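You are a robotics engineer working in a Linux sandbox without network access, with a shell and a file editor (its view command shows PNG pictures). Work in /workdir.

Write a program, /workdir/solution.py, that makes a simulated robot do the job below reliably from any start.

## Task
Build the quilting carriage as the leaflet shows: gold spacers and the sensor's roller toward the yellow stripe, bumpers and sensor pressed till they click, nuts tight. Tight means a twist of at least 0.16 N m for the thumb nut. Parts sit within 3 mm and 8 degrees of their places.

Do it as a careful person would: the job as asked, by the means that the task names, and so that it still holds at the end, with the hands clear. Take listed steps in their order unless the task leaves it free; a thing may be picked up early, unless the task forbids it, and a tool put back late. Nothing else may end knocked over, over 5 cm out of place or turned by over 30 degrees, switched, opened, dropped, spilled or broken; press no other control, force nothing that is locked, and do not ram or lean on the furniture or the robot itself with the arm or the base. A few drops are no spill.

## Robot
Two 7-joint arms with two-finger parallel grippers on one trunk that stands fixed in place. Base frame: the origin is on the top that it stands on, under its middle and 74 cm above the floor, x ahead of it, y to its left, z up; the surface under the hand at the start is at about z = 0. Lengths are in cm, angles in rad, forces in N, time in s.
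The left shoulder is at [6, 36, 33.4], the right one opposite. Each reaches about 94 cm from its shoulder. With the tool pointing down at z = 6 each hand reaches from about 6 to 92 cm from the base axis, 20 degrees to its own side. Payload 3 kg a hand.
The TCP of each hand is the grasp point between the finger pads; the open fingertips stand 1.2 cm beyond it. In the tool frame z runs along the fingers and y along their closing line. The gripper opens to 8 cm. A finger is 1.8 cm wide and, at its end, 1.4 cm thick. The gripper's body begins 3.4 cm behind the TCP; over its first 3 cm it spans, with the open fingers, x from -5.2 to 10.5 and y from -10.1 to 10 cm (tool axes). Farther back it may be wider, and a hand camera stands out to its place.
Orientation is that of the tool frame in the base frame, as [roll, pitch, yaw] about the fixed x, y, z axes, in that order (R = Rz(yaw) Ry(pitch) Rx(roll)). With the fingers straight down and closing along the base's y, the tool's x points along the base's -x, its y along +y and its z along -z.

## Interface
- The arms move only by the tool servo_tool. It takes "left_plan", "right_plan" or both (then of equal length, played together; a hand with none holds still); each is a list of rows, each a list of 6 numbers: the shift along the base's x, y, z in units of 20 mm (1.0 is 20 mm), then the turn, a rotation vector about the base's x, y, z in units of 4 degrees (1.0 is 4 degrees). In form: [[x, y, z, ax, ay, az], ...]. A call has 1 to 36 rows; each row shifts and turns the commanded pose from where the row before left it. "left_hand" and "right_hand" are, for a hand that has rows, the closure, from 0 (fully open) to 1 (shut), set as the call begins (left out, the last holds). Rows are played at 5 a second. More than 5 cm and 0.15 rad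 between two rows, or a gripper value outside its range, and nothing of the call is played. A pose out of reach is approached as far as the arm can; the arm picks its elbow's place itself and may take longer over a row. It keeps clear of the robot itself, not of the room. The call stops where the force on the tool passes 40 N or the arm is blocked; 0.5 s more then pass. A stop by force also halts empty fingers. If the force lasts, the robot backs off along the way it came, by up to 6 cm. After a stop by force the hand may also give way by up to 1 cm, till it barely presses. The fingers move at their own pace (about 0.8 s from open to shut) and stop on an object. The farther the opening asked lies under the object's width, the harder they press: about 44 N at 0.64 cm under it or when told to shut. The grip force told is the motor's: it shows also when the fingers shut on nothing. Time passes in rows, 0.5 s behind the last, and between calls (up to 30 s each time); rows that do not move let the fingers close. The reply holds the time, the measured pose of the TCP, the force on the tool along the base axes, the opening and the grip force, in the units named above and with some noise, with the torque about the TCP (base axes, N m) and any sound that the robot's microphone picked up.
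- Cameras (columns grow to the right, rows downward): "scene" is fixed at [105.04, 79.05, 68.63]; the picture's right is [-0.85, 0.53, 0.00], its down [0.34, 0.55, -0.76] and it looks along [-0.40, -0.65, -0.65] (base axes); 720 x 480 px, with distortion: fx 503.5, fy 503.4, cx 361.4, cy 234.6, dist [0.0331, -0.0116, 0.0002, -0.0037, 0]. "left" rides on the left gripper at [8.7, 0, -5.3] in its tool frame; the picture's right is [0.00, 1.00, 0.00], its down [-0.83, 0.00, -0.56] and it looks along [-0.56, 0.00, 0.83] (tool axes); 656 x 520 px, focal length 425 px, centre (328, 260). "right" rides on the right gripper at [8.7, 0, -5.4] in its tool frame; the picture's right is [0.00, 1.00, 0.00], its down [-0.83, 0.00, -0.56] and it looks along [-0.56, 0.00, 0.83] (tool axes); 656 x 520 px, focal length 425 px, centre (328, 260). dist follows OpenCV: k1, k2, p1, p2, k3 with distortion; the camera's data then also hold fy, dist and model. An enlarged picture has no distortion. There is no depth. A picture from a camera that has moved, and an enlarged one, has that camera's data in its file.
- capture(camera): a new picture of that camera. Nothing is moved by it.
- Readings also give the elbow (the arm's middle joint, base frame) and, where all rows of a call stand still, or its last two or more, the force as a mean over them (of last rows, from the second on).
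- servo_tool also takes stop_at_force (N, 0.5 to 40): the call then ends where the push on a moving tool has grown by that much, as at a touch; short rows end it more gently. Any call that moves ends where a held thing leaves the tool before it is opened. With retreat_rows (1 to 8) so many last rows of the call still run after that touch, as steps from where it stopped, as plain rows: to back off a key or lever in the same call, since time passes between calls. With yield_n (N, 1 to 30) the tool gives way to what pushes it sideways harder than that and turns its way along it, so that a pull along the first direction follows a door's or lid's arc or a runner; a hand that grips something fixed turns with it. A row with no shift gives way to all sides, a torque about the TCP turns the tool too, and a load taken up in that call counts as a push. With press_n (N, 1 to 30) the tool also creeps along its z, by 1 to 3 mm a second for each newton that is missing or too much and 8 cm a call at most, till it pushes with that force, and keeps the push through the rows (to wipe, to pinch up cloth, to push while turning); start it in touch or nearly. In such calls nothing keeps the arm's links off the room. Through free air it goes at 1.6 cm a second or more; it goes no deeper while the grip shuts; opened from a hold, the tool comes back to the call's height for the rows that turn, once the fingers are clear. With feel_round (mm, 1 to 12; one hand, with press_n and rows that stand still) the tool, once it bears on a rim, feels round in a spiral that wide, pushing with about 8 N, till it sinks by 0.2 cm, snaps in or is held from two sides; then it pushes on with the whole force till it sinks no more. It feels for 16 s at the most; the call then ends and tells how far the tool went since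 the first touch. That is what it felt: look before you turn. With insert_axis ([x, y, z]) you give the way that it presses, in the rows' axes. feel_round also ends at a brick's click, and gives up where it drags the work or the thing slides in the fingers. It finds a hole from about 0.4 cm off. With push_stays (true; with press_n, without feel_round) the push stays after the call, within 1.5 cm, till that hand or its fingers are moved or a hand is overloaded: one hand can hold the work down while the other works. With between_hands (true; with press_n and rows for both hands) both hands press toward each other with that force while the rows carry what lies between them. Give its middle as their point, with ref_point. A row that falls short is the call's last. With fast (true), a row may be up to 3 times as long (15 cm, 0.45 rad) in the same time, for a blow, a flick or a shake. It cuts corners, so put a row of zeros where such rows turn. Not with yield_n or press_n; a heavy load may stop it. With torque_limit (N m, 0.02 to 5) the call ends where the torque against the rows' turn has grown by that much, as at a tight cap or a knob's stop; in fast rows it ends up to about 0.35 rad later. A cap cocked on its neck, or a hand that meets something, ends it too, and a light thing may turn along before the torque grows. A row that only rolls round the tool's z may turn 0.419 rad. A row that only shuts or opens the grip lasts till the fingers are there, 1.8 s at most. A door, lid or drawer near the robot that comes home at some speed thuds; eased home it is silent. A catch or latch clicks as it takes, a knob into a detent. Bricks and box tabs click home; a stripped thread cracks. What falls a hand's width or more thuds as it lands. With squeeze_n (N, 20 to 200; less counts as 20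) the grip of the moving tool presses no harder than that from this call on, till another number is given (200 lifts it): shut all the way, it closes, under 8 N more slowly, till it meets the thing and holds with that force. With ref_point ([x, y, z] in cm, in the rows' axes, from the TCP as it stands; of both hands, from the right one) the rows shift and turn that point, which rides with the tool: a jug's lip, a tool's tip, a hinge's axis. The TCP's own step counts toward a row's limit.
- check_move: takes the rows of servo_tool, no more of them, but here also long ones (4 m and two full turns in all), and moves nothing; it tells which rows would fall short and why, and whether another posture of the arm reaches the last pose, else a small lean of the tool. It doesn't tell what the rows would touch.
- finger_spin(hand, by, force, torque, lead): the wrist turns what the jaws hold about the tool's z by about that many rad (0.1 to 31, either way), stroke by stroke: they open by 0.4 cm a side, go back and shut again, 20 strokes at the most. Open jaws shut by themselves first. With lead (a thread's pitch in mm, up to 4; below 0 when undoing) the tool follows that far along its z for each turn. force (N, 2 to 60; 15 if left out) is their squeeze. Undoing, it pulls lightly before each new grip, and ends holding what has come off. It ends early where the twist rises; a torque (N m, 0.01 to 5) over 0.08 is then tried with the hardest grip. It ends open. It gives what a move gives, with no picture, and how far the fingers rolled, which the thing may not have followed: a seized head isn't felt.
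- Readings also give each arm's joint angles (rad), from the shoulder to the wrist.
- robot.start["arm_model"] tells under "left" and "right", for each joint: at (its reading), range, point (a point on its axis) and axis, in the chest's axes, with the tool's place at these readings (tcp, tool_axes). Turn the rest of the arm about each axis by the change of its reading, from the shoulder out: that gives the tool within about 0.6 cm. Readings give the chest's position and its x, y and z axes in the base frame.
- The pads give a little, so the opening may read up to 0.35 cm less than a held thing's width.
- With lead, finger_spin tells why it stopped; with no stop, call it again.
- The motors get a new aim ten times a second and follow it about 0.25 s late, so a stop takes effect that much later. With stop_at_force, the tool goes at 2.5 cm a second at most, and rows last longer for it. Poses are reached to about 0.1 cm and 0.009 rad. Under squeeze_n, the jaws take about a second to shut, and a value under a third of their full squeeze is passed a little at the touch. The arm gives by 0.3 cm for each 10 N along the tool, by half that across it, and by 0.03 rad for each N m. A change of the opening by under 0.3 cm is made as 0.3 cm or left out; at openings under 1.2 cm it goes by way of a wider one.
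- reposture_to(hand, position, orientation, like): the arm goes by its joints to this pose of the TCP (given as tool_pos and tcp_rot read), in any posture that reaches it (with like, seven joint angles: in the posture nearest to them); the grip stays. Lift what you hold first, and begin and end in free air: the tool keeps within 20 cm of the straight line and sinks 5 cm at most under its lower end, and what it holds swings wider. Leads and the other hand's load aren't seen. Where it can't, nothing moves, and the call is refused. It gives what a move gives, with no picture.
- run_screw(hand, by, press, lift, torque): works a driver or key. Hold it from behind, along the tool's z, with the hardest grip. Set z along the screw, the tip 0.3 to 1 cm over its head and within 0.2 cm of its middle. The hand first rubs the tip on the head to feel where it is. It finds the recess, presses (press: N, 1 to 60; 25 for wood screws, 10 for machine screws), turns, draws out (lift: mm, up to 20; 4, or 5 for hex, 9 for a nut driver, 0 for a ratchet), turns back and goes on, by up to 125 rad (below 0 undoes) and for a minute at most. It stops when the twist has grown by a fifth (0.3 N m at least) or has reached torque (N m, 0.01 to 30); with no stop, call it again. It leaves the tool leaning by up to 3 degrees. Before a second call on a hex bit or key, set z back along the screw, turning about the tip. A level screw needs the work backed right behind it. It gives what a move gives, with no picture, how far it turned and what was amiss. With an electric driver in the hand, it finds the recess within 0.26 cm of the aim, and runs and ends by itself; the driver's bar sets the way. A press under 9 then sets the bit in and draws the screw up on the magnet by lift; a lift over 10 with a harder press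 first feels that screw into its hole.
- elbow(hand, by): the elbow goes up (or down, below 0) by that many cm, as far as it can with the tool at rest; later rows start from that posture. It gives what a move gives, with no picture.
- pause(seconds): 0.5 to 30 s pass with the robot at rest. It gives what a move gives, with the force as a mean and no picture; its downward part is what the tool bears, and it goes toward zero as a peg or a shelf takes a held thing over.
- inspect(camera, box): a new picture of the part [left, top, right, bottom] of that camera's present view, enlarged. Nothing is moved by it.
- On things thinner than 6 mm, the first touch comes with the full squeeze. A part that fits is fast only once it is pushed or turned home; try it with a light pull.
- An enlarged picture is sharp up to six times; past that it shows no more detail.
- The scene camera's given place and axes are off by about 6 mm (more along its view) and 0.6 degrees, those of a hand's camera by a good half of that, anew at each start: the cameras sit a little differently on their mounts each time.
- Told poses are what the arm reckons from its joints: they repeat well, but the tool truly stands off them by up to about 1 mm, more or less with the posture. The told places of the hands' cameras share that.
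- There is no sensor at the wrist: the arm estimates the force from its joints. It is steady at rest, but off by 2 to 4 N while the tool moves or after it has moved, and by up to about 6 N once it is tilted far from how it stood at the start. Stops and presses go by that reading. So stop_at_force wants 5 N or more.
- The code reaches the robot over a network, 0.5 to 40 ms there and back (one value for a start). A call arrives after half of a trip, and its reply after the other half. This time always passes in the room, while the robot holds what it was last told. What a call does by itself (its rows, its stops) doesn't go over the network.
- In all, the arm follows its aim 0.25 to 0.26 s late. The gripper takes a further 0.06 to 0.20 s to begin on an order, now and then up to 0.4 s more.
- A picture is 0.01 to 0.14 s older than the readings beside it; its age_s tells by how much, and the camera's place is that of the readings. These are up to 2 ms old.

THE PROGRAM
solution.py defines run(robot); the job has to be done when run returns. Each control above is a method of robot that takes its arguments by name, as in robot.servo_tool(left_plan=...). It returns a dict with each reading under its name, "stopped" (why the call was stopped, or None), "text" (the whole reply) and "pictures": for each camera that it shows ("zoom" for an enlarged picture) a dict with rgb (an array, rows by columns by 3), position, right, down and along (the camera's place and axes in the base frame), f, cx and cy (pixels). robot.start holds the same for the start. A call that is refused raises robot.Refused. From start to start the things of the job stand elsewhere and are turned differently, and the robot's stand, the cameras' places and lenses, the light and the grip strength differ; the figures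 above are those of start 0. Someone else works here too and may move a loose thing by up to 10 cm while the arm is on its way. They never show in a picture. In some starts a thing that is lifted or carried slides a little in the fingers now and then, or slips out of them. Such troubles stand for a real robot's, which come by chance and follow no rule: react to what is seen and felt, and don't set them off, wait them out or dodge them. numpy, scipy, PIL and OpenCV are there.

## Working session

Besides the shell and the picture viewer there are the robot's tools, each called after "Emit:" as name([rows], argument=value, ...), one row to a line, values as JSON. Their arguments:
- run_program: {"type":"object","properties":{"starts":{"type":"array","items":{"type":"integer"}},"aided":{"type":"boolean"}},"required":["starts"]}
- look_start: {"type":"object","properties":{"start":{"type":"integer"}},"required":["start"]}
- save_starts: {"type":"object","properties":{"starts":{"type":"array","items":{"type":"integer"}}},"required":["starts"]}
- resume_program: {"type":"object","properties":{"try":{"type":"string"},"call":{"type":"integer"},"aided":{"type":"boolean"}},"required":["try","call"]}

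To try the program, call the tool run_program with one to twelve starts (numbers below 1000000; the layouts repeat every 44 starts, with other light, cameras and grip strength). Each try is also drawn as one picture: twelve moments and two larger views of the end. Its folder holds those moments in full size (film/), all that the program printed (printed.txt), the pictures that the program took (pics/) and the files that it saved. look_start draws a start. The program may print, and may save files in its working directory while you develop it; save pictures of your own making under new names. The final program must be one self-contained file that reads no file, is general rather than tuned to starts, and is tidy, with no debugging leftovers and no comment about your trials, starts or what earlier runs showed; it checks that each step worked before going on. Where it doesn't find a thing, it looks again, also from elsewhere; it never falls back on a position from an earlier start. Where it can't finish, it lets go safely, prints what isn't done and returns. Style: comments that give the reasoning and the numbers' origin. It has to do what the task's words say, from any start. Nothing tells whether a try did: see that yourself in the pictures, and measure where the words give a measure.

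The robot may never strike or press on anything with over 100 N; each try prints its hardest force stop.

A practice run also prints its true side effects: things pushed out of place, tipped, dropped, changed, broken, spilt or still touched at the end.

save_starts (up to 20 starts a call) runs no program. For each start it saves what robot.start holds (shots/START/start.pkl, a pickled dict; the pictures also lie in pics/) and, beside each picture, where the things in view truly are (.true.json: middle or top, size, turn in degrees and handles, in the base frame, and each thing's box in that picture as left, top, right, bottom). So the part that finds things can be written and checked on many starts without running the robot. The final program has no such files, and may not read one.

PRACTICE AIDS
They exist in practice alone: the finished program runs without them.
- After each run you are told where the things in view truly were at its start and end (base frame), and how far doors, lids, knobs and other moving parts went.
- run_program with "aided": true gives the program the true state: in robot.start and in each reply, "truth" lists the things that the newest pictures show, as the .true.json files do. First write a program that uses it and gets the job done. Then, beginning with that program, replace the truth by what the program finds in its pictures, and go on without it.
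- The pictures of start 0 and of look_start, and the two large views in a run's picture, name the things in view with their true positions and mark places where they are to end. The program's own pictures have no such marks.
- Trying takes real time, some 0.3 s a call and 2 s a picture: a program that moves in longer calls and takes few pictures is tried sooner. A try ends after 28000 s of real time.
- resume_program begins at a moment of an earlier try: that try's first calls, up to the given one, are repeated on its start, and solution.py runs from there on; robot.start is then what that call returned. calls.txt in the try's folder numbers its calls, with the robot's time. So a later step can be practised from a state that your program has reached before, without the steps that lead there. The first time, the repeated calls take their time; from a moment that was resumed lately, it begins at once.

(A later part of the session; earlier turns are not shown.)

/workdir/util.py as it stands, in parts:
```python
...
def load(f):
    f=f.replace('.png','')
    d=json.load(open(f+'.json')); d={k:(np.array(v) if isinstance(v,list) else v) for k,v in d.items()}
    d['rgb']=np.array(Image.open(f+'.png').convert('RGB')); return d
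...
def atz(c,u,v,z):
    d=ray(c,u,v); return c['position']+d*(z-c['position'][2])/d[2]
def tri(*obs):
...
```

```bash
mkdir -p /workdir/src; cd /workdir/src; cat > a_head.py <<'EOF'
"""Builds the quilting carriage in the leaflet's order: sensor, bumpers, spacers, wheels, washers, nuts.

Parts are found by colour in pictures from the hand cameras, and located by fitting their known
outlines to the edges in enlarged pictures. Every grasp and every fit is checked by sight or feel.
Lengths are in cm, angles in degrees unless a name says otherwise, forces in N.
"""
import itertools

import cv2
import numpy as np
from scipy.optimize import least_squares
from scipy.spatial.transform import Rotation

UP = np.array([0.0, 0.0, 1.0])


def unit(v):
    return v / np.maximum(np.linalg.norm(v, axis=-1, keepdims=True), 1e-12)


def spin(vector):
    """Rotation matrix of a rotation vector in rad."""
    return cv2.Rodrigues(np.asarray(vector, float))[0]


def turn_z(degrees):
    return spin(np.radians(degrees) * UP)


def heading(degrees):
    return np.array([np.cos(np.radians(degrees)), np.sin(np.radians(degrees)), 0.0])


def bearing(v):
    return np.degrees(np.arctan2(v[1], v[0]))


def wrap(degrees):
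    return (degrees + 180) % 360 - 180


def angle_between(a, b):
    return np.degrees(np.arccos(np.clip(unit(a) @ unit(b), -1, 1)))


def flat_distance(a, b):
    return np.hypot(a[0] - b[0], a[1] - b[1])


class Pose:
    """A rigid placement: position p and rotation matrix R."""

    def __init__(self, p=(0, 0, 0), R=None):
        self.p = np.array(p, float)
        self.R = np.eye(3) if R is None else np.array(R, float)

    def __call__(self, points):
        return np.asarray(points, float) @ self.R.T + self.p

    def __matmul__(self, other):
        return Pose(self(other.p), self.R @ other.R)

    def local(self, points):
        return (np.asarray(points, float) - self.p) @ self.R

    def inverse(self):
        return Pose(-self.p @ self.R, self.R.T)

    def shifted(self, by):
        return Pose(self.p + by, self.R)

    @property
    def axis(self):
        return self.R[:, 2]

    @property
    def yaw(self):
        return bearing(self.R[:, 0])

    @property
    def tilt(self):
        return angle_between(self.axis, UP)


EOF
cat > b_shapes.py <<'EOF'
# ---------------------------------------------------------------- shapes of the things

class Shape:
    """The edges of a thing in its own frame, with the convex solids that can hide them."""

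    def __init__(self, spacing=0.1):
        self.spacing = spacing
        self.edges = np.zeros((0, 7))    # point, tangent, weight
        self.barrels = []                # round sides, whose outline depends on the eye
        self.solids = []                 # (normals, offsets)
        self.hull = np.zeros((0, 3))     # outermost points, to tell how low the thing reaches

    def line(self, a, b, weight=1.0, spacing=None):
        self.edges = np.vstack([self.edges, self._segment(a, b, weight, spacing or self.spacing)])
        return self

    @staticmethod
    def _segment(a, b, weight, spacing):
        a, b = np.array(a, float), np.array(b, float)
        n = max(2, int(np.linalg.norm(b - a) / spacing))
        points = a + (np.arange(n)[:, None] + 0.5) / n * (b - a)
        return np.hstack([points, np.tile(unit(b - a), (n, 1)), np.full((n, 1), weight)])

    def circle(self, r, z, weight=1.0, at=(0, 0)):
        t = np.linspace(0, 2 * np.pi, max(20, int(2 * np.pi * r / self.spacing)), endpoint=False)
        c, s = np.cos(t), np.sin(t)
        ring = np.stack([at[0] + r * c, at[1] + r * s, z + 0 * t, -s, c, 0 * t, weight + 0 * t], 1)
        self.edges = np.vstack([self.edges, ring])
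        return self

    def polygon(self, corners, z, weight=1.0, spacing=None):
        for a, b in zip(corners, np.roll(corners, -1, 0)):
            self.line([*a, z], [*b, z], weight, spacing)
        return self

    def prism(self, corners, z0, z1):
        """A solid over an anticlockwise polygon."""
        corners = np.array(corners, float)
        side = unit(np.roll(corners, -1, 0) - corners)
        normals = np.vstack([np.stack([side[:, 1], -side[:, 0], 0 * side[:, 0]], 1), UP, -UP])
        self.solids.append((normals, np.r_[(normals[:-2, :2] * corners).sum(1), z1, -z0]))
        self.hull = np.vstack([self.hull] + [np.c_[corners, np.full(len(corners), z)] for z in (z0, z1)])
        return self

    def cylinder(self, r, z0, z1, weight=1.0, at=(0, 0)):
        if weight:
            self.barrels.append((np.array(at, float), r, z0, z1, weight))
        return self.prism(regular(r, 24) + at, z0, z1)

    def hides(self, points, eye):
        """Which points lie behind a solid. Solids are shrunk by 0.1 mm, lest they hide their own edges."""
        hidden = np.zeros(len(points), bool)
        for normals, offsets in self.solids:
            room = offsets - 0.01 - points @ normals.T
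            rate = (eye - points) @ normals.T
            t = room / np.where(np.abs(rate) < 1e-9, 1e-9, rate)
            enter = np.where(rate < -1e-9, t, 0).max(1)
            leave = np.where(rate >= -1e-9, t, 1).min(1)
            hidden |= leave > np.maximum(enter, 0)
        return hidden

    def outline(self, eye, every=1):
        """The edge samples seen from an eye given in the thing's frame."""
        parts = [self.edges]
        for at, r, z0, z1, weight in self.barrels:
            to_eye = eye[:2] - at
            if np.linalg.norm(to_eye) > 1.5 * r:
                for sign in (-1, 1):
                    t = np.arctan2(to_eye[1], to_eye[0]) + sign * np.arccos(r / np.linalg.norm(to_eye))
                    xy = at + r * np.array([np.cos(t), np.sin(t)])
                    parts.append(self._segment([*xy, z0], [*xy, z1], weight, self.spacing))
        edges = np.vstack(parts)[::every]
        return edges[~self.hides(edges[:, :3], eye)]

    def lowest(self, R):
        """How far the thing reaches below its origin when it is turned by R."""
        return -(self.hull @ R[2]).min()


def regular(r, n):
    t = np.arange(n) * 2 * np.pi / n
    return r * np.stack([np.cos(t), np.sin(t)], 1)


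def rectangle(x0, x1, y0, y1):
    return np.array([[x0, y0], [x1, y0], [x1, y1], [x0, y1]], float)


# All sizes were measured in enlarged pictures. The plate's frame lies on the table under its
# middle, with x toward the yellow stripe.
PLATE_HALF = (8.5, 13.0)
PLATE_TOP = 0.8
STUD_TOP = 5.1
STUDS = np.array([[5.5, -7.5], [5.5, 7.5], [-5.5, -7.5], [-5.5, 7.5]])    # the stripe's pair first
BUMPER_HOLES = np.array([[0.0, -11.5], [0.0, 11.5]])
SENSOR_HOLES = np.array([[0.0, -1.25], [0.0, 1.25]])
STRIPE = (7.2, 8.0, -11.5, 11.5)


def plate_shape():
    shape = Shape()
    for at in STUDS:
        shape.circle(0.31, STUD_TOP, at=at)
    for at in BUMPER_HOLES:
        shape.circle(0.43, PLATE_TOP, at=at)
    for at in SENSOR_HOLES:
        shape.circle(0.35, PLATE_TOP, at=at)
    return shape.polygon(rectangle(*STRIPE), PLATE_TOP, spacing=0.5)


PLATE = plate_shape()


EOF
cat > c_view.py <<'EOF'
# ---------------------------------------------------------------- pictures and outline fitting

class View:
    """A picture with its camera's pose (axes: right, down, along) and, for a hand camera, the tool's."""

    def __init__(self, picture, correction=Pose(), tool=None, gap=8.0):
        self.rgb = np.ascontiguousarray(picture["rgb"], np.uint8)
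        axes = np.stack([picture["right"], picture["down"], picture["along"]], 1)
        self.told = Pose(picture["position"], Rotation.from_matrix(axes).as_matrix())
        self.camera = self.told @ correction
        self.f = picture["f"]
        self.centre = np.array([picture["cx"], picture["cy"]])
        if picture.get("dist") is not None:
            lens = np.array([[self.f, 0, self.centre[0]], [0, picture["fy"], self.centre[1]], [0, 0, 1]])
            self.rgb = cv2.undistort(self.rgb, lens, np.array(picture["dist"], float))
        self.tool = tool
        self.fingers = Shape()
        if tool is not None:
            for y0, y1 in ((gap / 2 - 0.05, gap / 2 + 3), (-gap / 2 - 3, -gap / 2 + 0.05)):
                self.fingers.prism(rectangle(-1.2, 1.2, y0, y1), -4, 1.35)
        # Edges are judged on a log scale, so that shade does not weaken them.
        self.log = cv2.GaussianBlur(np.log(self.rgb.astype(np.float32) + 20), (0, 0), 1.0)

    def project(self, points):
        c = self.camera.local(points)
        return self.centre + self.f * c[..., :2] / np.maximum(c[..., 2:], 1e-3)

    def on_level(self, pixel, z):
        """Where the ray through a pixel meets the level z."""
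        ray = self.camera.R @ np.r_[(np.asarray(pixel) - self.centre) / self.f, 1]
        return self.camera.p + ray * (z - self.camera.p[2]) / ray[2]

    def scale(self, point):
        """Pixels to the cm at a point."""
        return self.f / max(self.camera.local(point)[2], 1e-3)

    def shows(self, points, border=3):
        uv = self.project(points)
        seen = ((uv > border) & (uv < np.array(self.rgb.shape[1::-1]) - 1 - border)).all(1)
        if self.tool is not None:
            seen &= ~self.fingers.hides(self.tool.local(points), self.tool.local(self.camera.p))
        return seen

    def sample(self, image, uv):
        uv = uv.astype(np.float32)
        return cv2.remap(image, uv[..., 0], uv[..., 1], cv2.INTER_LINEAR, borderMode=cv2.BORDER_REPLICATE)


def match_edges(view, shape, pose, reach):
    """Looks for an edge across each visible sample of the outline, up to `reach` cm to either side.

    Gives the samples (own frame), their normals in the picture, the pixels found, the samples'
    weights and how clear each edge is (0 to 1).
    """
    edges = shape.outline(pose.local(view.camera.p))
    edges = edges[view.shows(pose(edges[:, :3]))]
    if not len(edges):
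        return np.zeros((0, 3)), np.zeros((0, 2)), np.zeros((0, 2)), np.zeros(0), np.zeros(0)
    uv = view.project(pose(edges[:, :3]))
    along = unit(view.project(pose(edges[:, :3] + 0.01 * edges[:, 3:6])) - uv)
    normal = along[:, ::-1] * [1, -1]
    span = max(2.0, reach * view.scale(pose.p))
    steps = np.arange(-np.ceil(span) - 2, np.ceil(span) + 2.5)
    across = uv[:, None] + steps[None, :, None] * normal[:, None]
    profile = sum(view.sample(view.log, across + k * along[:, None]) for k in (-1.5, 0, 1.5)) / 3
    slope = np.linalg.norm(profile[:, 2:] - profile[:, :-2], axis=2) / 2
    inner, steps = slope[:, 1:-1], steps[2:-2]
    peak = (inner >= slope[:, :-2]) & (inner > slope[:, 2:])
    best = (peak * np.sqrt(inner) * np.exp(-(steps / span) ** 2)).argmax(1)
    rows = np.arange(len(uv))
    a, b, c = (slope[rows, best + k] for k in range(3))
    offset = steps[best] + np.clip((a - c) / (2 * np.minimum(a - 2 * b + c, -1e-9)), -0.5, 0.5)
    # Grain and wood fibres give slopes of up to 0.015 a pixel, the parts' edges 0.04 and more.
    clear = peak[rows, best] * np.clip((b - 0.012) / 0.03, 0, 1)
    return edges[:, :3], normal, uv + offset[:, None] * normal, edges[:, 6], clear


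def edge_support(views, shape, pose):
    """The share of the visible outline that lies on an edge of the pictures."""
    hit = total = 0.0
    for view in views:
        points, normal, found, weight, clear = match_edges(view, shape, pose, 0.04)
        miss = ((found - view.project(pose(points))) * normal).sum(1) / max(1.0, 0.035 * view.scale(pose.p))
        hit += (weight * clear * np.exp(-0.5 * miss ** 2)).sum()
        total += weight.sum()
    return hit / max(total, 10.0)


def fit_pose(views, shape, pose, play, floor=None, reaches=(0.2, 0.15, 0.1, 0.07, 0.05, 0.04, 0.03), frame=np.eye(3)):
    """Draws a pose onto the pictures' edges.

    `play` is how far the start may be off: three shifts (cm) and three turns (degrees) in the axes
    of `frame`. With `floor`, the thing's lowest point is taken to rest at that level.
    """
    sigma = np.r_[play[:3], np.radians(play[3:])]
    prior = np.kron(np.eye(2), frame.T) / sigma[:, None]
    start = pose
    for reach in reaches:
        drift = np.r_[pose.p - start.p, Rotation.from_matrix(pose.R @ start.R.T).as_rotvec()]
        rows, misses = [prior], [-prior @ drift]
        for view in views:
            points, normal, found, weight, clear = match_edges(view, shape, pose, reach)
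            world = pose(points)
            c = view.camera.local(world)
            slope = np.c_[normal, -(normal * c[:, :2]).sum(1) / c[:, 2]] * view.f / c[:, 2:] @ view.camera.R.T
            miss = ((found - view.project(world)) * normal).sum(1)
            scale = view.scale(pose.p)
            trust = np.sqrt(weight * clear / (1 + (miss / max(0.8, 0.4 * reach * scale)) ** 2) ** 2)
            trust /= max(1.0, 0.04 * scale)    # one sample is good to about a pixel or 0.4 mm
            rows.append(np.c_[slope, np.cross(world - pose.p, slope)] * trust[:, None])
            misses.append(miss * trust)
        if floor is not None:
            rows.append(np.array([[0, 0, 1, 0, 0, 0]]) / 0.02)
            misses.append([(floor + shape.lowest(pose.R) - pose.p[2]) / 0.02])
        step = np.linalg.lstsq(np.vstack(rows), np.concatenate(misses), rcond=None)[0]
        pose = Pose(pose.p + step[:3], spin(step[3:]) @ pose.R)
    return pose


class Chart:
    """A level of the world as a picture from straight above: rows run along x, columns along y."""

    def __init__(self, low, high, per_cm):
        self.low, self.per_cm = np.array(low[:2], float), per_cm
        axes = [np.arange(low[k], high[k], 1 / per_cm) for k in (0, 1)]
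        self.xy = np.stack(np.meshgrid(*axes, indexing="ij"), -1)

    def points(self, z):
        return np.dstack([self.xy, np.full(self.xy.shape[:2], z)])

    def draw(self, view, z):
        """The view's colours at level z, and where it shows that level."""
        points = self.points(z)
        blur = 0.4 * view.scale(points.mean((0, 1))) / self.per_cm
        image = view.rgb.astype(np.float32)
        if 0.6 < blur < 8:
            image = cv2.GaussianBlur(image, (0, 0), blur)
        return view.sample(image, view.project(points)), view.shows(points.reshape(-1, 3)).reshape(points.shape[:2])

    def cell(self, point):
        return np.round((np.asarray(point)[..., :2] - self.low) * self.per_cm).astype(int)

    def point(self, cell, z=0.0):
        return np.r_[self.low + np.asarray(cell) / self.per_cm, z]


EOF
cd ..; python3 - <<'EOF'
import pickle,json,numpy as np,cv2
exec(open('src/a_head.py').read()+open('src/b_shapes.py').read()+open('src/c_view.py').read())
# colour statistics in log-chroma
def lc(v): 
    v=np.log(np.asarray(v,float)+4); return np.array([v[0]-v[1],v[2]-v[1],v[1]])
import collections
S=collections.defaultdict(list)
for s in range(46):
    d=pickle.load(open(f'shots/{s}/start.pkl','rb'))
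    T=json.load(open(f'shots/{s}/pics/000_scene.true.json'))['things']
    pl=[t for t in T if t['name']=='carriage plate'][0]; P=Pose([*pl['centre'][:2],0],turn_z(pl['yaw']-90))
    for cam in ['scene','left','right']:
        v=View(d['pictures'][cam])
        def col(pts):
            pts=np.array(pts,float); pts=pts[v.shows(pts)]
            if len(pts)<3: return None
            return lc(np.median(v.sample(v.rgb,v.project(pts)[None])[0],0))
        g=lambda x0,x1,y0,y1,z:[[x,y,z] for x in np.linspace(x0,x1,7) for y in np.linspace(y0,y1,7)]
        mat=col(P(g(11,16,-25,25,0)))
        if mat is None or v.project(P([13,0,0]))[1]>380 and cam!='scene': continue
        S['mat',cam=='scene'].append(mat)
        for n,pts in [('plate',g(-4,4,-10,10,.8)),('woodR',g(-5,5,-30,-22,.8)),('woodL',g(-5,8,24,34,1.2)),('paper',g(-23,-22.5,-15,15,0))]:
            c=col(P(pts))
            if c is not None: S[n,cam=='scene'].append(c-mat); S[n+'abs',cam=='scene'].append(c)
for k,v in sorted(S.items()): print(k,len(v),*[np.percentile(v,q,axis=0).round(2) for q in (0,10,50,90,100)])
EOF
```

```text
('mat', False) 86 [-0.34 -0.26  4.32] [-0.32 -0.23  4.6 ] [-0.27 -0.17  4.74] [-0.22 -0.13  4.89] [ 0.17 -0.08  5.23]
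('mat', True) 46 [-0.34 -0.25  4.39] [-0.31 -0.22  4.55] [-0.26 -0.18  4.75] [-0.21 -0.13  4.86] [-0.18 -0.11  5.08]
('paper', False) 3 [-0.03 -0.01 -0.14] [-0.03 -0.   -0.12] [-0.    0.   -0.03] [0.31 0.1  0.27] [0.39 0.13 0.35]
('paper', True) 46 [-0.05 -0.17 -1.08] [ 0.04  0.   -0.42] [0.33 0.1  0.07] [0.43 0.14 0.37] [0.47 0.43 0.45]
('paperabs', False) 3 [-0.27 -0.23  4.65] [-0.27 -0.23  4.66] [-0.25 -0.23  4.7 ] [ 0.04 -0.09  5.19] [ 0.11 -0.05  5.31]
('paperabs', True) 46 [-0.28 -0.35  3.76] [-0.22 -0.19  4.36] [ 0.07 -0.08  4.79] [ 0.17 -0.01  5.04] [0.23 0.25 5.14]
('plate', False) 81 [ 0.04  0.16 -0.82] [ 0.33  0.18 -0.66] [ 0.36  0.19 -0.57] [ 0.38  0.21 -0.4 ] [ 0.39  0.27 -0.33]
('plate', True) 46 [ 0.27  0.16 -0.67] [ 0.29  0.17 -0.56] [ 0.34  0.19 -0.36] [ 0.37  0.21 -0.13] [0.39 0.23 0.06]
('plateabs', False) 81 [ 0.02 -0.07  3.85] [ 0.04 -0.03  4.01] [0.09 0.02 4.2 ] [0.13 0.06 4.34] [0.18 0.1  4.44]
('plateabs', True) 46 [ 0.01 -0.06  4.01] [ 0.04 -0.03  4.08] [0.08 0.02 4.39] [0.11 0.07 4.54] [0.14 0.07 4.64]
('woodL', False) 42 [ 0.02 -0.07 -0.1 ] [ 0.4  -0.05  0.31] [ 0.46 -0.04  0.37] [ 0.48 -0.02  0.51] [0.49 0.02 0.59]
('woodL', True) 46 [ 0.36 -0.1   0.23] [ 0.39 -0.07  0.36] [ 0.44 -0.03  0.45] [0.47 0.   0.58] [0.48 0.04 0.65]
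('woodLabs', False) 42 [ 0.12 -0.29  4.87] [ 0.14 -0.26  5.  ] [ 0.18 -0.21  5.13] [ 0.22 -0.17  5.31] [ 0.25 -0.13  5.39]
('woodLabs', True) 46 [ 0.07 -0.28  4.93] [ 0.13 -0.26  5.06] [ 0.18 -0.21  5.19] [ 0.21 -0.15  5.28] [ 0.24 -0.08  5.48]
('woodR', False) 44 [ 0.41 -0.11  0.16] [ 0.44 -0.1   0.21] [ 0.46 -0.09  0.29] [ 0.48 -0.07  0.4 ] [ 0.49 -0.05  0.45]
('woodR', True) 46 [ 0.38 -0.14  0.14] [ 0.41 -0.11  0.18] [ 0.46 -0.09  0.26] [ 0.48 -0.06  0.4 ] [0.51 0.14 0.48]
('woodRabs', False) 44 [ 0.14 -0.36  4.74] [ 0.15 -0.31  4.86] [ 0.19 -0.26  5.04] [ 0.24 -0.22  5.12] [ 0.26 -0.2   5.21]
('woodRabs', True) 46 [ 0.09 -0.34  4.68] [ 0.16 -0.31  4.87] [ 0.19 -0.26  5.  ] [ 0.22 -0.21  5.15] [0.25 0.01 5.32]
```

```bash
cd /workdir/src; cat > d_colour.py <<'EOF'
# ---------------------------------------------------------------- colours

class Colours:
    """Tells the materials apart by log(R/G), log(B/G) and log(G), each taken relative to the green mat.

    The mat is in every wide picture, so this cancels the camera's cast and exposure. Measured values:
    mat (0, 0, 0), plate (0.36, 0.19, -0.5), wood (0.46, -0.07, 0.3), paper and steel (0.35, 0.15, any).
    """

    def __init__(self, rgb, mat):
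        r, g, b = np.moveaxis(np.log(rgb.astype(np.float32) + 4), -1, 0)
        red, blue, light = r - g - mat[0], b - g - mat[1], g - mat[2]
        self.red, self.blue, self.light = red, blue, light
        self.mat = (red < 0.17) & (blue < 0.17)
        self.wood = (red > 0.3) & (red < 0.68) & (blue > -0.24) & (blue < 0.05) & (light > -0.7)
        self.grey = (red > 0.17) & (red < 0.55) & (blue > 0.05) & (blue < 0.32)
        self.yellow = (red > 0.25) & (red < 0.95) & (blue < -0.27)
        self.dark = self.grey & (light < 0.05)
        self.pale = self.grey & (light > -0.1)


def mat_colour(view):
    """The mat's log colour in a picture: the median of its greenest pixels."""
    r, g, b = np.log(view.rgb[::3, ::3].reshape(-1, 3).astype(np.float32) + 4).T
    green = (r - g < -0.14) & (b - g < -0.04) & (g > 3.8)
    if green.sum() < 200:
        return np.array([-0.27, -0.17, 4.75])    # the usual value
    return np.median(np.stack([r - g, b - g, g], 1)[green], 0)


def material_maps(views, chart, z, names):
    """For each material, the share of the views that show it at each place of the chart."""
    maps, count = dict.fromkeys(names, 0.0), 0.0
    for view in views:
        rgb, seen = chart.draw(view, z)
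        colours = Colours(rgb, mat_colour(view))
        for name in names:
            maps[name] = maps[name] + (getattr(colours, name) & seen)
        count = count + seen
    return {name: (maps[name] / np.maximum(count, 1)).astype(np.float32) for name in names}


def find_pattern(chart, maps, patches, yaws, allowed=True):
    """The best place and yaw for a pattern of (rectangle, material, weight) patches, with its score."""
    half = int(max(np.linalg.norm(rectangle(*box), axis=1).max() for box, _, _ in patches) * chart.per_cm) + 1
    grid = np.stack(np.meshgrid(*[np.arange(-half, half + 1) / chart.per_cm] * 2, indexing="ij"), -1)
    best = (-np.inf, None)
    for yaw in yaws:
        x, y = np.moveaxis(grid @ turn_z(yaw)[:2, :2], -1, 0)
        kernels = {}
        for (x0, x1, y0, y1), name, weight in patches:
            inside = np.clip(np.minimum.reduce([x - x0, x1 - x, y - y0, y1 - y]) * chart.per_cm + 0.5, 0, 1)
            kernels[name] = kernels.get(name, 0) + weight * inside / inside.sum()
        score = sum(cv2.filter2D(maps[name], -1, kernel, borderType=cv2.BORDER_CONSTANT)
                    for name, kernel in kernels.items())
        score = np.where(allowed, score, -np.inf)
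        cell = np.unravel_index(score.argmax(), score.shape)
        if score[cell] > best[0]:
            best = (score[cell], Pose(chart.point(cell), turn_z(yaw)))
    return best


def surround(hx, hy, width, name, weight):
    """Patches for a band round a rectangle."""
    bands = [(-hx - width, -hx, -hy, hy), (hx, hx + width, -hy, hy),
             (-hx, hx, -hy - width, -hy), (-hx, hx, hy, hy + width)]
    return [(band, name, weight / 4) for band in bands]


def spot_plate(views):
    """The plate's rough pose: a dark rectangle with a yellow stripe and mat round it. None if not seen."""
    chart = Chart((10, -45), (90, 60), 2)
    maps = material_maps(views, chart, PLATE_TOP, ("dark", "yellow", "mat"))
    hx, hy = PLATE_HALF
    patches = [((-hx, STRIPE[0], -hy, hy), "dark", 1), (STRIPE, "yellow", 0.7)]
    patches += surround(hx, hy, 2, "dark", -0.5) + surround(hx, hy, 2, "mat", 0.5)
    rough = find_pattern(chart, maps, patches, np.arange(0, 360, 6))[1]
    score, pose = find_pattern(chart, maps, patches, rough.yaw + np.arange(-5, 5.1))
    return pose if score > 0.8 else None


EOF
cat > e_arm.py <<'EOF'
# ---------------------------------------------------------------- the arms

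CAMERA_AT = np.array([8.7, 0, -5.3])         # the hand camera in the tool frame
CAMERA_LOOKS = np.array([-0.562, 0, 0.827])
TIP = 1.3                                    # the fingertips touch down this far beyond the TCP
FULL_GAP = 8.0


class Trouble(Exception):
    """A step went wrong in a way that looking again and trying anew may mend."""


class Stance:
    """A tool pose with the closing line level.

    At yaw 0 the camera is on the robot's side of the hand and looks ahead. `lean` tips the hand
    about the closing line; above 0 it lifts the camera.
    """

    def __init__(self, p, yaw, lean=0.0):
        self.p, self.yaw, self.lean = np.array(p, float), float(yaw), float(lean)
        self.R = turn_z(yaw) @ spin([0, np.radians(lean), 0]) @ np.diag([-1.0, 1, -1])

    @property
    def pose(self):
        return Pose(self.p, self.R)

    def shifted(self, by):
        return Stance(self.p + by, self.yaw, self.lean)

    def at_height(self, z):
        return Stance([self.p[0], self.p[1], z], self.yaw, self.lean)

    def toward(self, other, share):
        return Stance(self.p + share * (other.p - self.p), self.yaw + share * (other.yaw - self.yaw),
                      self.lean + share * (other.lean - self.lean))

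    @staticmethod
    def placing(in_tool, point, yaw, lean=0.0):
        """The stance that brings a point of the tool frame to a point of the world."""
        return Stance(point - Stance(point, yaw, lean).R @ in_tool, yaw, lean)


def steps_along(stances, shift=3.0, turn=7.0):
    """Cuts a path into steps; the defaults stay under a row's limits of 5 cm and 0.15 rad."""
    steps = []
    for a, b in zip(stances, stances[1:]):
        need = max(np.linalg.norm(b.p - a.p) / shift, np.hypot(b.yaw - a.yaw, b.lean - a.lean) / turn)
        n = int(np.ceil(need - 1e-6))
        steps += [a.toward(b, (k + 1) / n) for k in range(n)]
    return steps


def rows_through(poses):
    """servo_tool rows (20 mm and 4 degrees a unit) from each pose to the next."""
    return [[*map(float, (b.p - a.p) / 2), *map(float, Rotation.from_matrix(b.R @ a.R.T).as_rotvec(degrees=True) / 4)]
            for a, b in zip(poses, poses[1:])]


class Arm:
    def __init__(self, robot, side):
        self.robot, self.side = robot, side
        self.sign = 1 if side == "left" else -1
        self.shoulder = np.array(robot.start["chest position"]) + robot.start["arm_model"][side]["point"][0]
        self.correction = Pose()     # from the camera's told pose to its true one
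        self.read(robot.start)
        self.aim = self.pose         # the commanded pose, as far as it is known
        yaw = bearing(self.pose.R[:, 1]) - 90
        self.stance = Stance(self.pose.p, self.unwound(self.pose.p, yaw),
                             np.degrees(np.arcsin(-self.pose.axis @ heading(yaw))))
        self.mount = self.pose.inverse() @ View(robot.start["pictures"][side]).told
        self.opening = self.gap

    def read(self, reply):
        self.reply = reply
        self.pose = Pose(reply[self.side + "_tool_pos"], Rotation.from_euler("xyz", reply[self.side + "_tcp_rot"]).as_matrix())
        self.gap = reply[self.side + "_finger_gap"]
        self.force = np.array(reply[self.side + "_ft_force"])

    def unwound(self, p, yaw):
        """The same yaw, counted from the middle of the last joint's range (45 degrees inward of the arm)."""
        middle = bearing(p - self.shoulder) - 45 * self.sign
        return middle + wrap(yaw - middle)

    def wrist(self, stance):
        """The wrist's centre: 20.7 cm up the tool and 8.8 cm off its axis (arm_model), toward the shoulder."""
        z = stance.R[:, 2]
        on_axis = stance.p - 20.7 * z
        back = self.shoulder - on_axis
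        return on_axis + 8.8 * unit(back - (back @ z) * z)

    def slack(self, stance):
        """How far (cm) a stance is from the ends of the arm's reach; 10 degrees of the last joint count as 1 cm."""
        stretch = np.linalg.norm(self.wrist(stance) - self.shoulder)    # the links fold from 20 to 71.9 cm
        twist = stance.yaw - bearing(stance.p - self.shoulder) + 45 * self.sign    # range: 164 degrees either way
        return min(71.0 - stretch, stretch - 21.0, (152 - abs(twist)) / 10)

    def can_follow(self, stances):
        """Asks the robot whether the arm gets through these stances from where it is."""
        steps = steps_along([self.stance] + stances, shift=15, turn=45)
        if not steps:
            return True
        try:
            reply = self.robot.check_move(**{self.side + "_plan": rows_through([self.aim] + [s.pose for s in steps])})
        except self.robot.Refused:
            return False
        print("CHECK", reply)
        return True

    def play(self, poses, opening=None, **options):
        """One servo_tool call through these poses."""
        if opening is not None:
            self.opening = opening
            options[self.side + "_hand"] = float(np.clip(1 - opening / FULL_GAP, 0, 1))
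        rows = rows_through([self.aim] + poses)
        self.read(self.robot.servo_tool(**{self.side + "_plan": rows}, **options))
        self.aim = poses[-1]

    def move(self, stances, opening=None, shift=3.0, turn=7.0):
        """Goes through free air."""
        steps = steps_along([self.stance] + stances, shift, turn) + stances[-1:]
        while steps:
            batch, steps = steps[:36], steps[36:]
            self.play([s.pose for s in batch], opening)
            self.stance = batch[-1]
            short = np.linalg.norm(self.pose.p - self.aim.p)
            if self.reply["stopped"] or short > 0.5:
                self.aim = self.pose
                self.stance = min([self.stance] + batch, key=lambda s: np.linalg.norm(s.p - self.pose.p)
                                  + np.linalg.norm(s.R - self.pose.R) * 10)
                raise Trouble(f"the {self.side} arm fell short: {self.reply['stopped'] or 'out of reach'}")

    def look(self, point=None, half=None):
        """A picture; with a point, enlarged to `half` cm round it."""
        if point is None:
            picture = self.robot.capture(camera=self.side)["pictures"][self.side]
        else:
            wide = self.robot.start["pictures"][self.side]
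            size = np.array(wide["rgb"].shape[1::-1], float)
            c = (self.pose @ self.mount).local(point)
            middle = np.array([wide["cx"], wide["cy"]]) + wide["f"] * c[:2] / c[2]
            box = size * np.clip(2 * half * wide["f"] / c[2] / size[1], 1 / 6, 0.95)    # sharp up to six times
            corner = np.clip(middle - box / 2, 0, size - box)
            picture = self.robot.inspect(camera=self.side, box=[int(v) for v in (*corner, *(corner + box))])["pictures"]["zoom"]
        return View(picture, self.correction, self.pose, self.gap)


EOF
cat > x_collect.py <<'EOF'
import time,pickle
def run(robot):
    t0=time.time()
    arms={s:Arm(robot,s) for s in ('left','right')}
    plate=spot_plate([View(p) for p in robot.start['pictures'].values()])
    print(plate.p,plate.yaw)
    for a in arms.values():
        a.move([a.stance.at_height(36)])
    L,R=arms['left'],arms['right']
    L.can_follow([Stance([60,30,10],0)]); L.can_follow([Stance([95,10,10],0)]); R.can_follow([Stance([14,-22,2],0)]);R.can_follow([Stance([20,-43,12],0),Stance([20,-43,2],0)])
    R.move([Stance([40,-50,38],0)])
    out=[]
    for a in (L,R):
        for yaw,lean,d,dx,dy in [(0,0,30,0,0),(0,0,24,0,0),(0,0,36,0,0),(-60,0,30,0,0),(-120,0,30,0,0),(-170,0,30,0,0),(-170,20,30,0,0),(-90,25,30,0,0),(0,25,30,0,0),(60,0,30,0,0),(85,0,30,0,0),(0,0,30,3,5),(0,0,30,-3,-5)]:
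            yaw=yaw*a.sign+(0 if a is L else 30)
            s=Stance.placing(CAMERA_AT+d*CAMERA_LOOKS,plate([dx,dy,2]),yaw,lean)
            if a.slack(s)<0: print('skip',yaw,lean); continue
            try: a.move([s])
            except Trouble as e: print(e); continue
            v=a.look(); out.append((a.side,yaw,lean,v.rgb,v.told.p,v.told.R,v.f,a.pose.p,a.pose.R))
            print(a.side,yaw,(a.pose.p-s.p).round(2),time.time()-t0)
        a.move([a.stance.at_height(36),Stance([40,55*a.sign,38],0)])
    pickle.dump(out,open('calib.pkl','wb'))
EOF
cd ..; cat > build.sh <<'EOF'
#!/bin/bash
cd /workdir; cat src/[a-w]_*.py $1 > solution.py; python3 -m py_compile solution.py
EOF
chmod +x build.sh; ./build.sh src/x_collect.py; python3 - <<'EOF'
import pickle,json,time
from solution import *
for s in range(46):
    d=pickle.load(open(f'shots/{s}/start.pkl','rb'))
    T=json.load(open(f'shots/{s}/pics/000_scene.true.json'))['things']
    pl=[t for t in T if t['name']=='carriage plate'][0]
    t=time.time(); P=spot_plate([View(p) for p in d['pictures'].values()])
    print(s,None if P is None else ((P.p-pl['centre'])[:2].round(1),round(P.yaw+90-pl['yaw'])),end='; ')
print(time.time()-t)
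EOF
```

```text
0 (array([0. , 0.5]), 0); 1 (array([-0.2, -0.8]), 0); 2 (array([-1.6,  0.7]), 0); 3 (array([-0.1,  0. ]), 0); 4 (array([0.4, 0.4]), 0); 5 (array([-0.6, -0.2]), 0); 6 (array([ 0.8, -0.4]), 0); 7 (array([0.5, 0.5]), 1); 8 (array([ 0.5, -0.4]), 0); 9 (array([ 0. , -0.1]), 0); 10 (array([ 0.3, -0.3]), 0); 11 (array([-0.5,  0. ]), -1); 12 (array([ 0. , -0.5]), 0); 13 (array([ 0. , -0.4]), 0); 14 (array([ 0. , -0.5]), -1); 15 (array([-1. ,  0.5]), 2); 16 (array([0.6, 0.3]), 0); 17 (array([ 0.8, -0.9]), 0); 18 (array([ 0.5, -0.5]), -1); 19 (array([0. , 0.4]), 0); 20 (array([0. , 0.5]), 0); 21 (array([ 0.3, -0.2]), -1); 22 (array([ 0.2, -0.3]), 0); 23 (array([0.1, 0.7]), 0); 24 (array([0.8, 0.1]), 1); 25 (array([0.1, 0. ]), -1); 26 (array([0. , 0.7]), 1); 27 (array([1.4, 0. ]), 0); 28 (array([-0.5,  1. ]), -2); 29 (array([ 0.3, -0.1]), 1); 30 (array([-0.3, -0.1]), -1); 31 (array([0.3, 0.4]), 3); 32 (array([-0.5,  0.5]), -3); 33 (array([ 0.1, -0.5]), 1); 34 (array([0.3, 0.3]), 0); 35 (array([0.2, 0.4]), 0); 36 (array([-0.1,  0.6]), 0); 37 (array([ 0.5, -2.2]), -1); 38 (array([0.5, 0.5]), -1); 39 (array([0.3, 0. ]), 0); 40 (array([-0.2,  0.4]), 0); 41 (array([-0.5, -1. ]), -3); 42 (array([-1. , -1.7]), 1); 43 (array([0. , 0.4]), 1); 44 (array([0., 0.]), 0); 45 (array([0.8, 0.2]), 0); 0.34334325790405273
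```

Emit:
run_program(starts=[0,7])

```text
start 0: the program ran to its end; ended at 76 s after 57 calls; force stops 0; side effects: none; picture: runs/009_start0/film.png
truly, at the start (base frame, cm): carriage plate middle [56.0, 14.0, 2.5], turned 90.0 degrees; hexagonal spacer middle [42.2, 14.7, 0.6], turned -71.0 degrees; steel washer middle [64.2, 33.7, 2.2], turned 87.0 degrees; grooved wheel middle [51.0, -21.0, 1.6], turned 90.0 degrees; hexagonal spacer middle [63.0, -22.1, 1.4], turned 141.0 degrees; grooved wheel middle [70.8, 4.0, 0.8], turned -47.0 degrees; steel washer middle [58.6, 33.9, 2.2], turned 87.0 degrees; round spacer middle [69.1, -23.0, 0.9], turned 84.0 degrees; steel washer middle [53.0, 34.2, 2.2], turned 87.0 degrees; grooved wheel middle [53.6, -32.5, 0.8], turned 52.0 degrees; round spacer middle [59.8, -12.5, 1.4], turned -15.0 degrees; grooved wheel middle [47.8, -3.8, 1.6], turned 157.0 degrees; steel washer middle [47.4, 34.5, 2.2], turned 87.0 degrees; thumb nut middle [42.6, 37.3, 0.8], turned -53.0 degrees; stitch sensor middle [51.3, 47.1, 2.2], turned 87.0 degrees; thumb nut middle [58.9, 39.7, 2.0], turned 87.0 degrees
truly, at the end (base frame, cm): carriage plate middle [56.0, 14.0, 2.5], turned 90.0 degrees; hexagonal spacer middle [42.2, 14.7, 0.6], turned -71.0 degrees; steel washer middle [64.2, 33.7, 2.2], turned 87.0 degrees; grooved wheel middle [51.0, -21.0, 1.6], turned 90.0 degrees; hexagonal spacer middle [63.0, -22.1, 1.4], turned 141.0 degrees; grooved wheel middle [70.8, 4.0, 0.8], turned -47.0 degrees; steel washer middle [58.6, 33.9, 2.2], turned 87.0 degrees; round spacer middle [69.1, -23.0, 0.9], turned 84.0 degrees; steel washer middle [53.0, 34.2, 2.2], turned 87.0 degrees; grooved wheel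 middle [53.6, -32.5, 0.8], turned 52.0 degrees; round spacer middle [59.8, -12.5, 1.4], turned -15.0 degrees; grooved wheel middle [47.8, -3.8, 1.6], turned 157.0 degrees; steel washer middle [47.4, 34.5, 2.2], turned 87.0 degrees; thumb nut middle [42.6, 37.3, 0.8], turned -53.0 degrees; stitch sensor middle [51.3, 47.1, 2.2], turned 87.0 degrees; thumb nut middle [58.9, 39.7, 2.0], turned 87.0 degrees
he arm is stretched; short by 14.7 cm and 0.0 rad; no clear posture reaches the last pose from here)', 'left hand would fall short': 'row 4 (row 4: the arm is stretched; short by 14.7 cm and 0.0 rad; no clear posture reaches the last pose from here)', 'pictures': {}}
CHECK {'stopped': None, 'text': 'right hand would fall short: row 4 (row 4: joint 4 at its end (1 is at the shoulder); short by 13.6 cm and 0.0 rad; no clear posture reaches the last pose from here; it does with the tool turned by [-0.367, 0.367, 0.0] rad about the base axes)', 'right hand would fall short': 'row 4 (row 4: joint 4 at its end (1 is at the shoulder); short by 13.6 cm and 0.0 rad; no clear posture reaches the last pose from here; it does with the tool turned by [-0.367, 0.367, 0.0] rad about the base axes)', 'pictures': {}}
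CHECK {'stopped': None, 'text': "right hand would fall short: row 3, 4, 5 (row 3: the arm would meet the robot's body; short by 4.1 cm and 0.0 rad; no clear posture reaches the last pose from here; it does with the tool turned by [0.0, 0.524, 0.0] rad about the base axes)", 'right hand would fall short': "row 3, 4, 5 (row 3: the arm would meet the robot's body; short by 4.1 cm and 0.0 rad; no clear posture reaches the last pose from here; it does with the tool turned by [0.0, 0.524, 0.0] rad about the base axes)", 'pictures': {}}
left 0 [-0.09 -0.02 -0.03] 7.898513078689575
left 0 [-0.04  0.01 -0.08] 8.937076807022095
left 0 [-0.06 -0.04 -0.09] 10.449171304702759
left -60 [ 0.    0.   -0.08] 12.291674852371216
left -120 [-0.02  0.02 -0.04] 14.638822555541992
left -170 [-0.05 -0.01 -0.07] 16.568124055862427
left -170 [-0.02 -0.03 -0.03] 18.152928829193115
left -90 [-0.03 -0.04 -0.03] 20.75610852241516
left 0 [ 0.04  0.   -0.01] 23.322620630264282
left 60 [ 0.08 -0.02  0.01] 25.632575511932373
skip 85 0
left 0 [ 0.06 -0.02  0.  ] 27.454982042312622
left 0 [ 0.06 -0.04 -0.01] 29.691666841506958
right 30 [0.13 0.05 0.05] 36.25423455238342
right 30 [0.17 0.05 0.  ] 37.320589780807495
right 30 [ 0.17 -0.01  0.03] 38.62473917007446
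right 90 [ 0.19 -0.02  0.09] 40.59709882736206
right 150 [ 0.18 -0.09  0.09] 42.35758018493652
right 200 [ 0.19 -0.09  0.03] 44.30083084106445
right 200 [ 0.25 -0.07  0.11] 45.76583170890808
right 120 [ 0.24 -0.1   0.05] 48.238500356674194
skip 30 25
right -30 [ 0.34 -0.12  0.16] 51.809101819992065
right -55 [ 0.31 -0.19  0.12] 53.158629179000854
right 30 [ 0.4  -0.1   0.18] 55.94429850578308
right 30 [ 0.4  -0.12  0.12] 58.02218246459961

start 7: the program ran to its end; ended at 80 s after 57 calls; force stops 0; side effects: none; picture: runs/009_start7/film.png
truly, at the start (base frame, cm): carriage plate middle [56.0, 14.0, 2.5], turned 90.0 degrees; hexagonal spacer middle [42.2, 5.0, 0.6], turned 154.0 degrees; steel washer middle [64.4, 34.5, 2.2], turned 90.0 degrees; grooved wheel middle [51.0, -21.0, 1.6], turned 90.0 degrees; hexagonal spacer middle [71.3, 13.5, 0.6], turned 57.0 degrees; grooved wheel middle [32.3, -10.5, 0.8], turned 154.0 degrees; steel washer middle [58.8, 34.5, 2.2], turned 90.0 degrees; round spacer middle [41.8, 16.9, 0.6], turned -50.0 degrees; steel washer middle [53.2, 34.5, 2.2], turned 90.0 degrees; grooved wheel middle [71.8, -3.5, 0.8], turned 148.0 degrees; round spacer middle [40.0, 10.0, 0.6], turned 134.0 degrees; grooved wheel middle [67.8, -12.6, 1.6], turned 133.0 degrees; steel washer middle [47.6, 34.5, 2.2], turned 90.0 degrees; thumb nut middle [42.1, 33.8, 0.8], turned 137.0 degrees; stitch sensor middle [50.9, 47.3, 2.2], turned 90.0 degrees; thumb nut middle [58.8, 40.3, 2.0], turned 90.0 degrees
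truly, at the end (base frame, cm): carriage plate middle [56.0, 14.0, 2.5], turned 90.0 degrees; hexagonal spacer middle [42.2, 5.0, 0.6], turned 154.0 degrees; steel washer middle [64.4, 34.5, 2.2], turned 90.0 degrees; grooved wheel middle [51.0, -21.0, 1.6], turned 90.0 degrees; hexagonal spacer middle [71.3, 13.5, 0.6], turned 57.0 degrees; grooved wheel middle [32.3, -10.5, 0.8], turned 154.0 degrees; steel washer middle [58.8, 34.5, 2.2], turned 90.0 degrees; round spacer middle [41.8, 16.9, 0.6], turned -50.0 degrees; steel washer middle [53.2, 34.5, 2.2], turned 90.0 degrees; grooved wheel middle [71.8, -3.5, 0.8], turned 148.0 degrees; round spacer middle [40.0, 10.0, 0.6], turned 134.0 degrees; grooved wheel middle [67.8, -12.6, 1.6], turned 133.0 degrees; steel washer middle [47.6, 34.5, 2.2], turned 90.0 degrees; thumb nut middle [42.1, 33.8, 0.8], turned 137.0 degrees; stitch sensor middle [50.9, 47.3, 2.2], turned 90.0 degrees; thumb nut middle [58.8, 40.3, 2.0], turned 90.0 degrees
 arm is stretched; short by 14.5 cm and 0.0 rad; no clear posture reaches the last pose from here)', 'left hand would fall short': 'row 5 (row 5: the arm is stretched; short by 14.5 cm and 0.0 rad; no clear posture reaches the last pose from here)', 'pictures': {}}
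CHECK {'stopped': None, 'text': 'right hand would fall short: row 5 (row 5: joint 4 at its end (1 is at the shoulder); short by 11.4 cm and 0.0 rad; no clear posture reaches the last pose from here; it does with the tool turned by [-0.367, 0.367, 0.0] rad about the base axes)', 'right hand would fall short': 'row 5 (row 5: joint 4 at its end (1 is at the shoulder); short by 11.4 cm and 0.0 rad; no clear posture reaches the last pose from here; it does with the tool turned by [-0.367, 0.367, 0.0] rad about the base axes)', 'pictures': {}}
CHECK {'stopped': None, 'text': "right hand would fall short: row 4, 5, 6 (row 4: the arm would meet the robot's body; short by 6.0 cm and 0.0 rad; no clear posture reaches the last pose from here; it does with the tool turned by [0.0, 0.524, 0.0] rad about the base axes)", 'right hand would fall short': "row 4, 5, 6 (row 4: the arm would meet the robot's body; short by 6.0 cm and 0.0 rad; no clear posture reaches the last pose from here; it does with the tool turned by [0.0, 0.524, 0.0] rad about the base axes)", 'pictures': {}}
left 0 [-0.03 -0.13  0.05] 9.265095233917236
left 0 [-0.03 -0.08  0.  ] 10.330633163452148
left 0 [-0.05 -0.08  0.05] 11.983345746994019
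left -60 [-0.04 -0.07  0.06] 14.012837648391724
left -120 [ 0.05 -0.04  0.07] 16.496877908706665
left -170 [-0.05 -0.1   0.05] 18.727776527404785
left -170 [-0.03 -0.05  0.1 ] 20.077544450759888
left -90 [-0.02 -0.12  0.05] 22.823578596115112
left 0 [ 0.01 -0.03  0.13] 25.130541563034058
left 60 [ 0.11 -0.1   0.12] 27.562633752822876
skip 85 0
left 0 [ 0.09 -0.05  0.07] 30.277137994766235
left 0 [ 0.04 -0.11  0.12] 31.640969276428223
right 30 [0.03 0.14 0.  ] 38.010791301727295
right 30 [ 0.06  0.12 -0.07] 39.109400033950806
right 30 [ 0.05  0.12 -0.05] 40.36215782165527
right 90 [ 0.02  0.08 -0.02] 42.51833891868591
right 150 [ 0.11  0.11 -0.09] 44.678385734558105
right 200 [ 0.15  0.07 -0.05] 46.53450393676758
right 200 [0.17 0.09 0.03] 48.068477392196655
right 120 [ 0.15  0.05 -0.07] 50.572858572006226
skip 30 25
right -30 [ 0.23 -0.    0.11] 54.61379790306091
right -55 [ 0.19 -0.01  0.03] 56.267645835876465
right 30 [0.2  0.03 0.11] 59.316012144088745
right 30 [ 0.18 -0.02  0.07] 61.34836220741272
```

```bash
cd /workdir; ls -d runs/*; ls runs/*_start7
```

```text
runs/002_start1
runs/005_start0
runs/006_start0
runs/007_start0
runs/008_start0
runs/009_start0
runs/009_start7
calib.pkl
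calls.txt
film
film.png
pics
printed.txt
solution.py
```

```bash
cd /workdir; cat > tools.py <<'EOF'
import pickle,json,time,glob,sys
import numpy as np, cv2
exec(''.join(open(f).read() for f in sorted(glob.glob('/workdir/src/[a-w]_*.py'))))
np.set_printoptions(suppress=True,precision=3,linewidth=170)
def mkview(rgb,p,R,f,tp=None,tR=None,c=(328,260),corr=Pose(),gap=8):
    return View(dict(rgb=rgb,position=p,right=R[:,0],down=R[:,1],along=R[:,2],f=f,cx=c[0],cy=c[1]),corr,None if tp is None else Pose(tp,tR),gap)
def overlay(v,items,up=1,color=(0,255,255)):
    im=cv2.resize(v.rgb,None,fx=up,fy=up,interpolation=cv2.INTER_CUBIC)
    for shape,pose in items:
        e=shape.outline(pose.local(v.camera.p)); P=pose(e[:,:3]); P=P[v.shows(P)]
        for u in v.project(P): cv2.circle(im,tuple(((u+.5)*up*4-2).astype(int)),4,color,-1,shift=2)
    return im
def sheet(ims,cols,path='/workdir/pics/m.png',size=None):
    if size: ims=[cv2.resize(i,size,interpolation=cv2.INTER_AREA) for i in ims]
    ims=list(ims)+[0*ims[0]]*(-len(ims)%cols)
    cv2.imwrite(path,np.vstack([np.hstack(ims[i:i+cols]) for i in range(0,len(ims),cols)])[...,::-1])
def label(im,t,y=14): 
    cv2.putText(im,str(t),(3,y),0,0.45,(0,0,0),3); cv2.putText(im,str(t),(3,y),0,0.45,(255,255,0),1); return im
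EOF
cat > t1.py <<'EOF'
from tools import *
D=pickle.load(open('runs/009_start0/calib.pkl','rb'))
ims=[]
for side,yaw,lean,rgb,p,R,f,tp,tR in D[:12:2]:
    v=mkview(rgb,p,R,f,tp,tR)
    P=fit_pose([v],PLATE,Pose([56,14,0]),(1,1,1,1,1,2),reaches=(.6,.6,.4,.4,.3,.2,.2,.1,.1))
    print(side,yaw,P.p,P.yaw,P.tilt,edge_support([v],PLATE,P))
    ims.append(overlay(v,[(PLATE,P)],2)[100:900,150:1150])
sheet(ims[:4],2,size=(900,720))
EOF
python3 t1.py
```

```text
left 0 [55.748 14.071  0.618] -0.09839537853883742 1.4117921618417655 0.6638845643439846
left 0 [55.695 14.091  0.642] 0.06531343193072522 1.2750979441056605 0.6714981042779486
left -120 [56.46  14.296  0.623] 0.2425770322835884 1.0506624067962893 0.5904117369422196
left -170 [56.381 13.896  0.793] 0.048466689010939305 1.7658802122107395 0.621977060330329
left 0 [56.006 14.079  0.764] 0.09097188632799694 1.8477636539004691 0.6786511412152219
left 0 [55.729 14.112  0.665] 0.07466508064381722 1.3481410849751538 0.662505385271882
```

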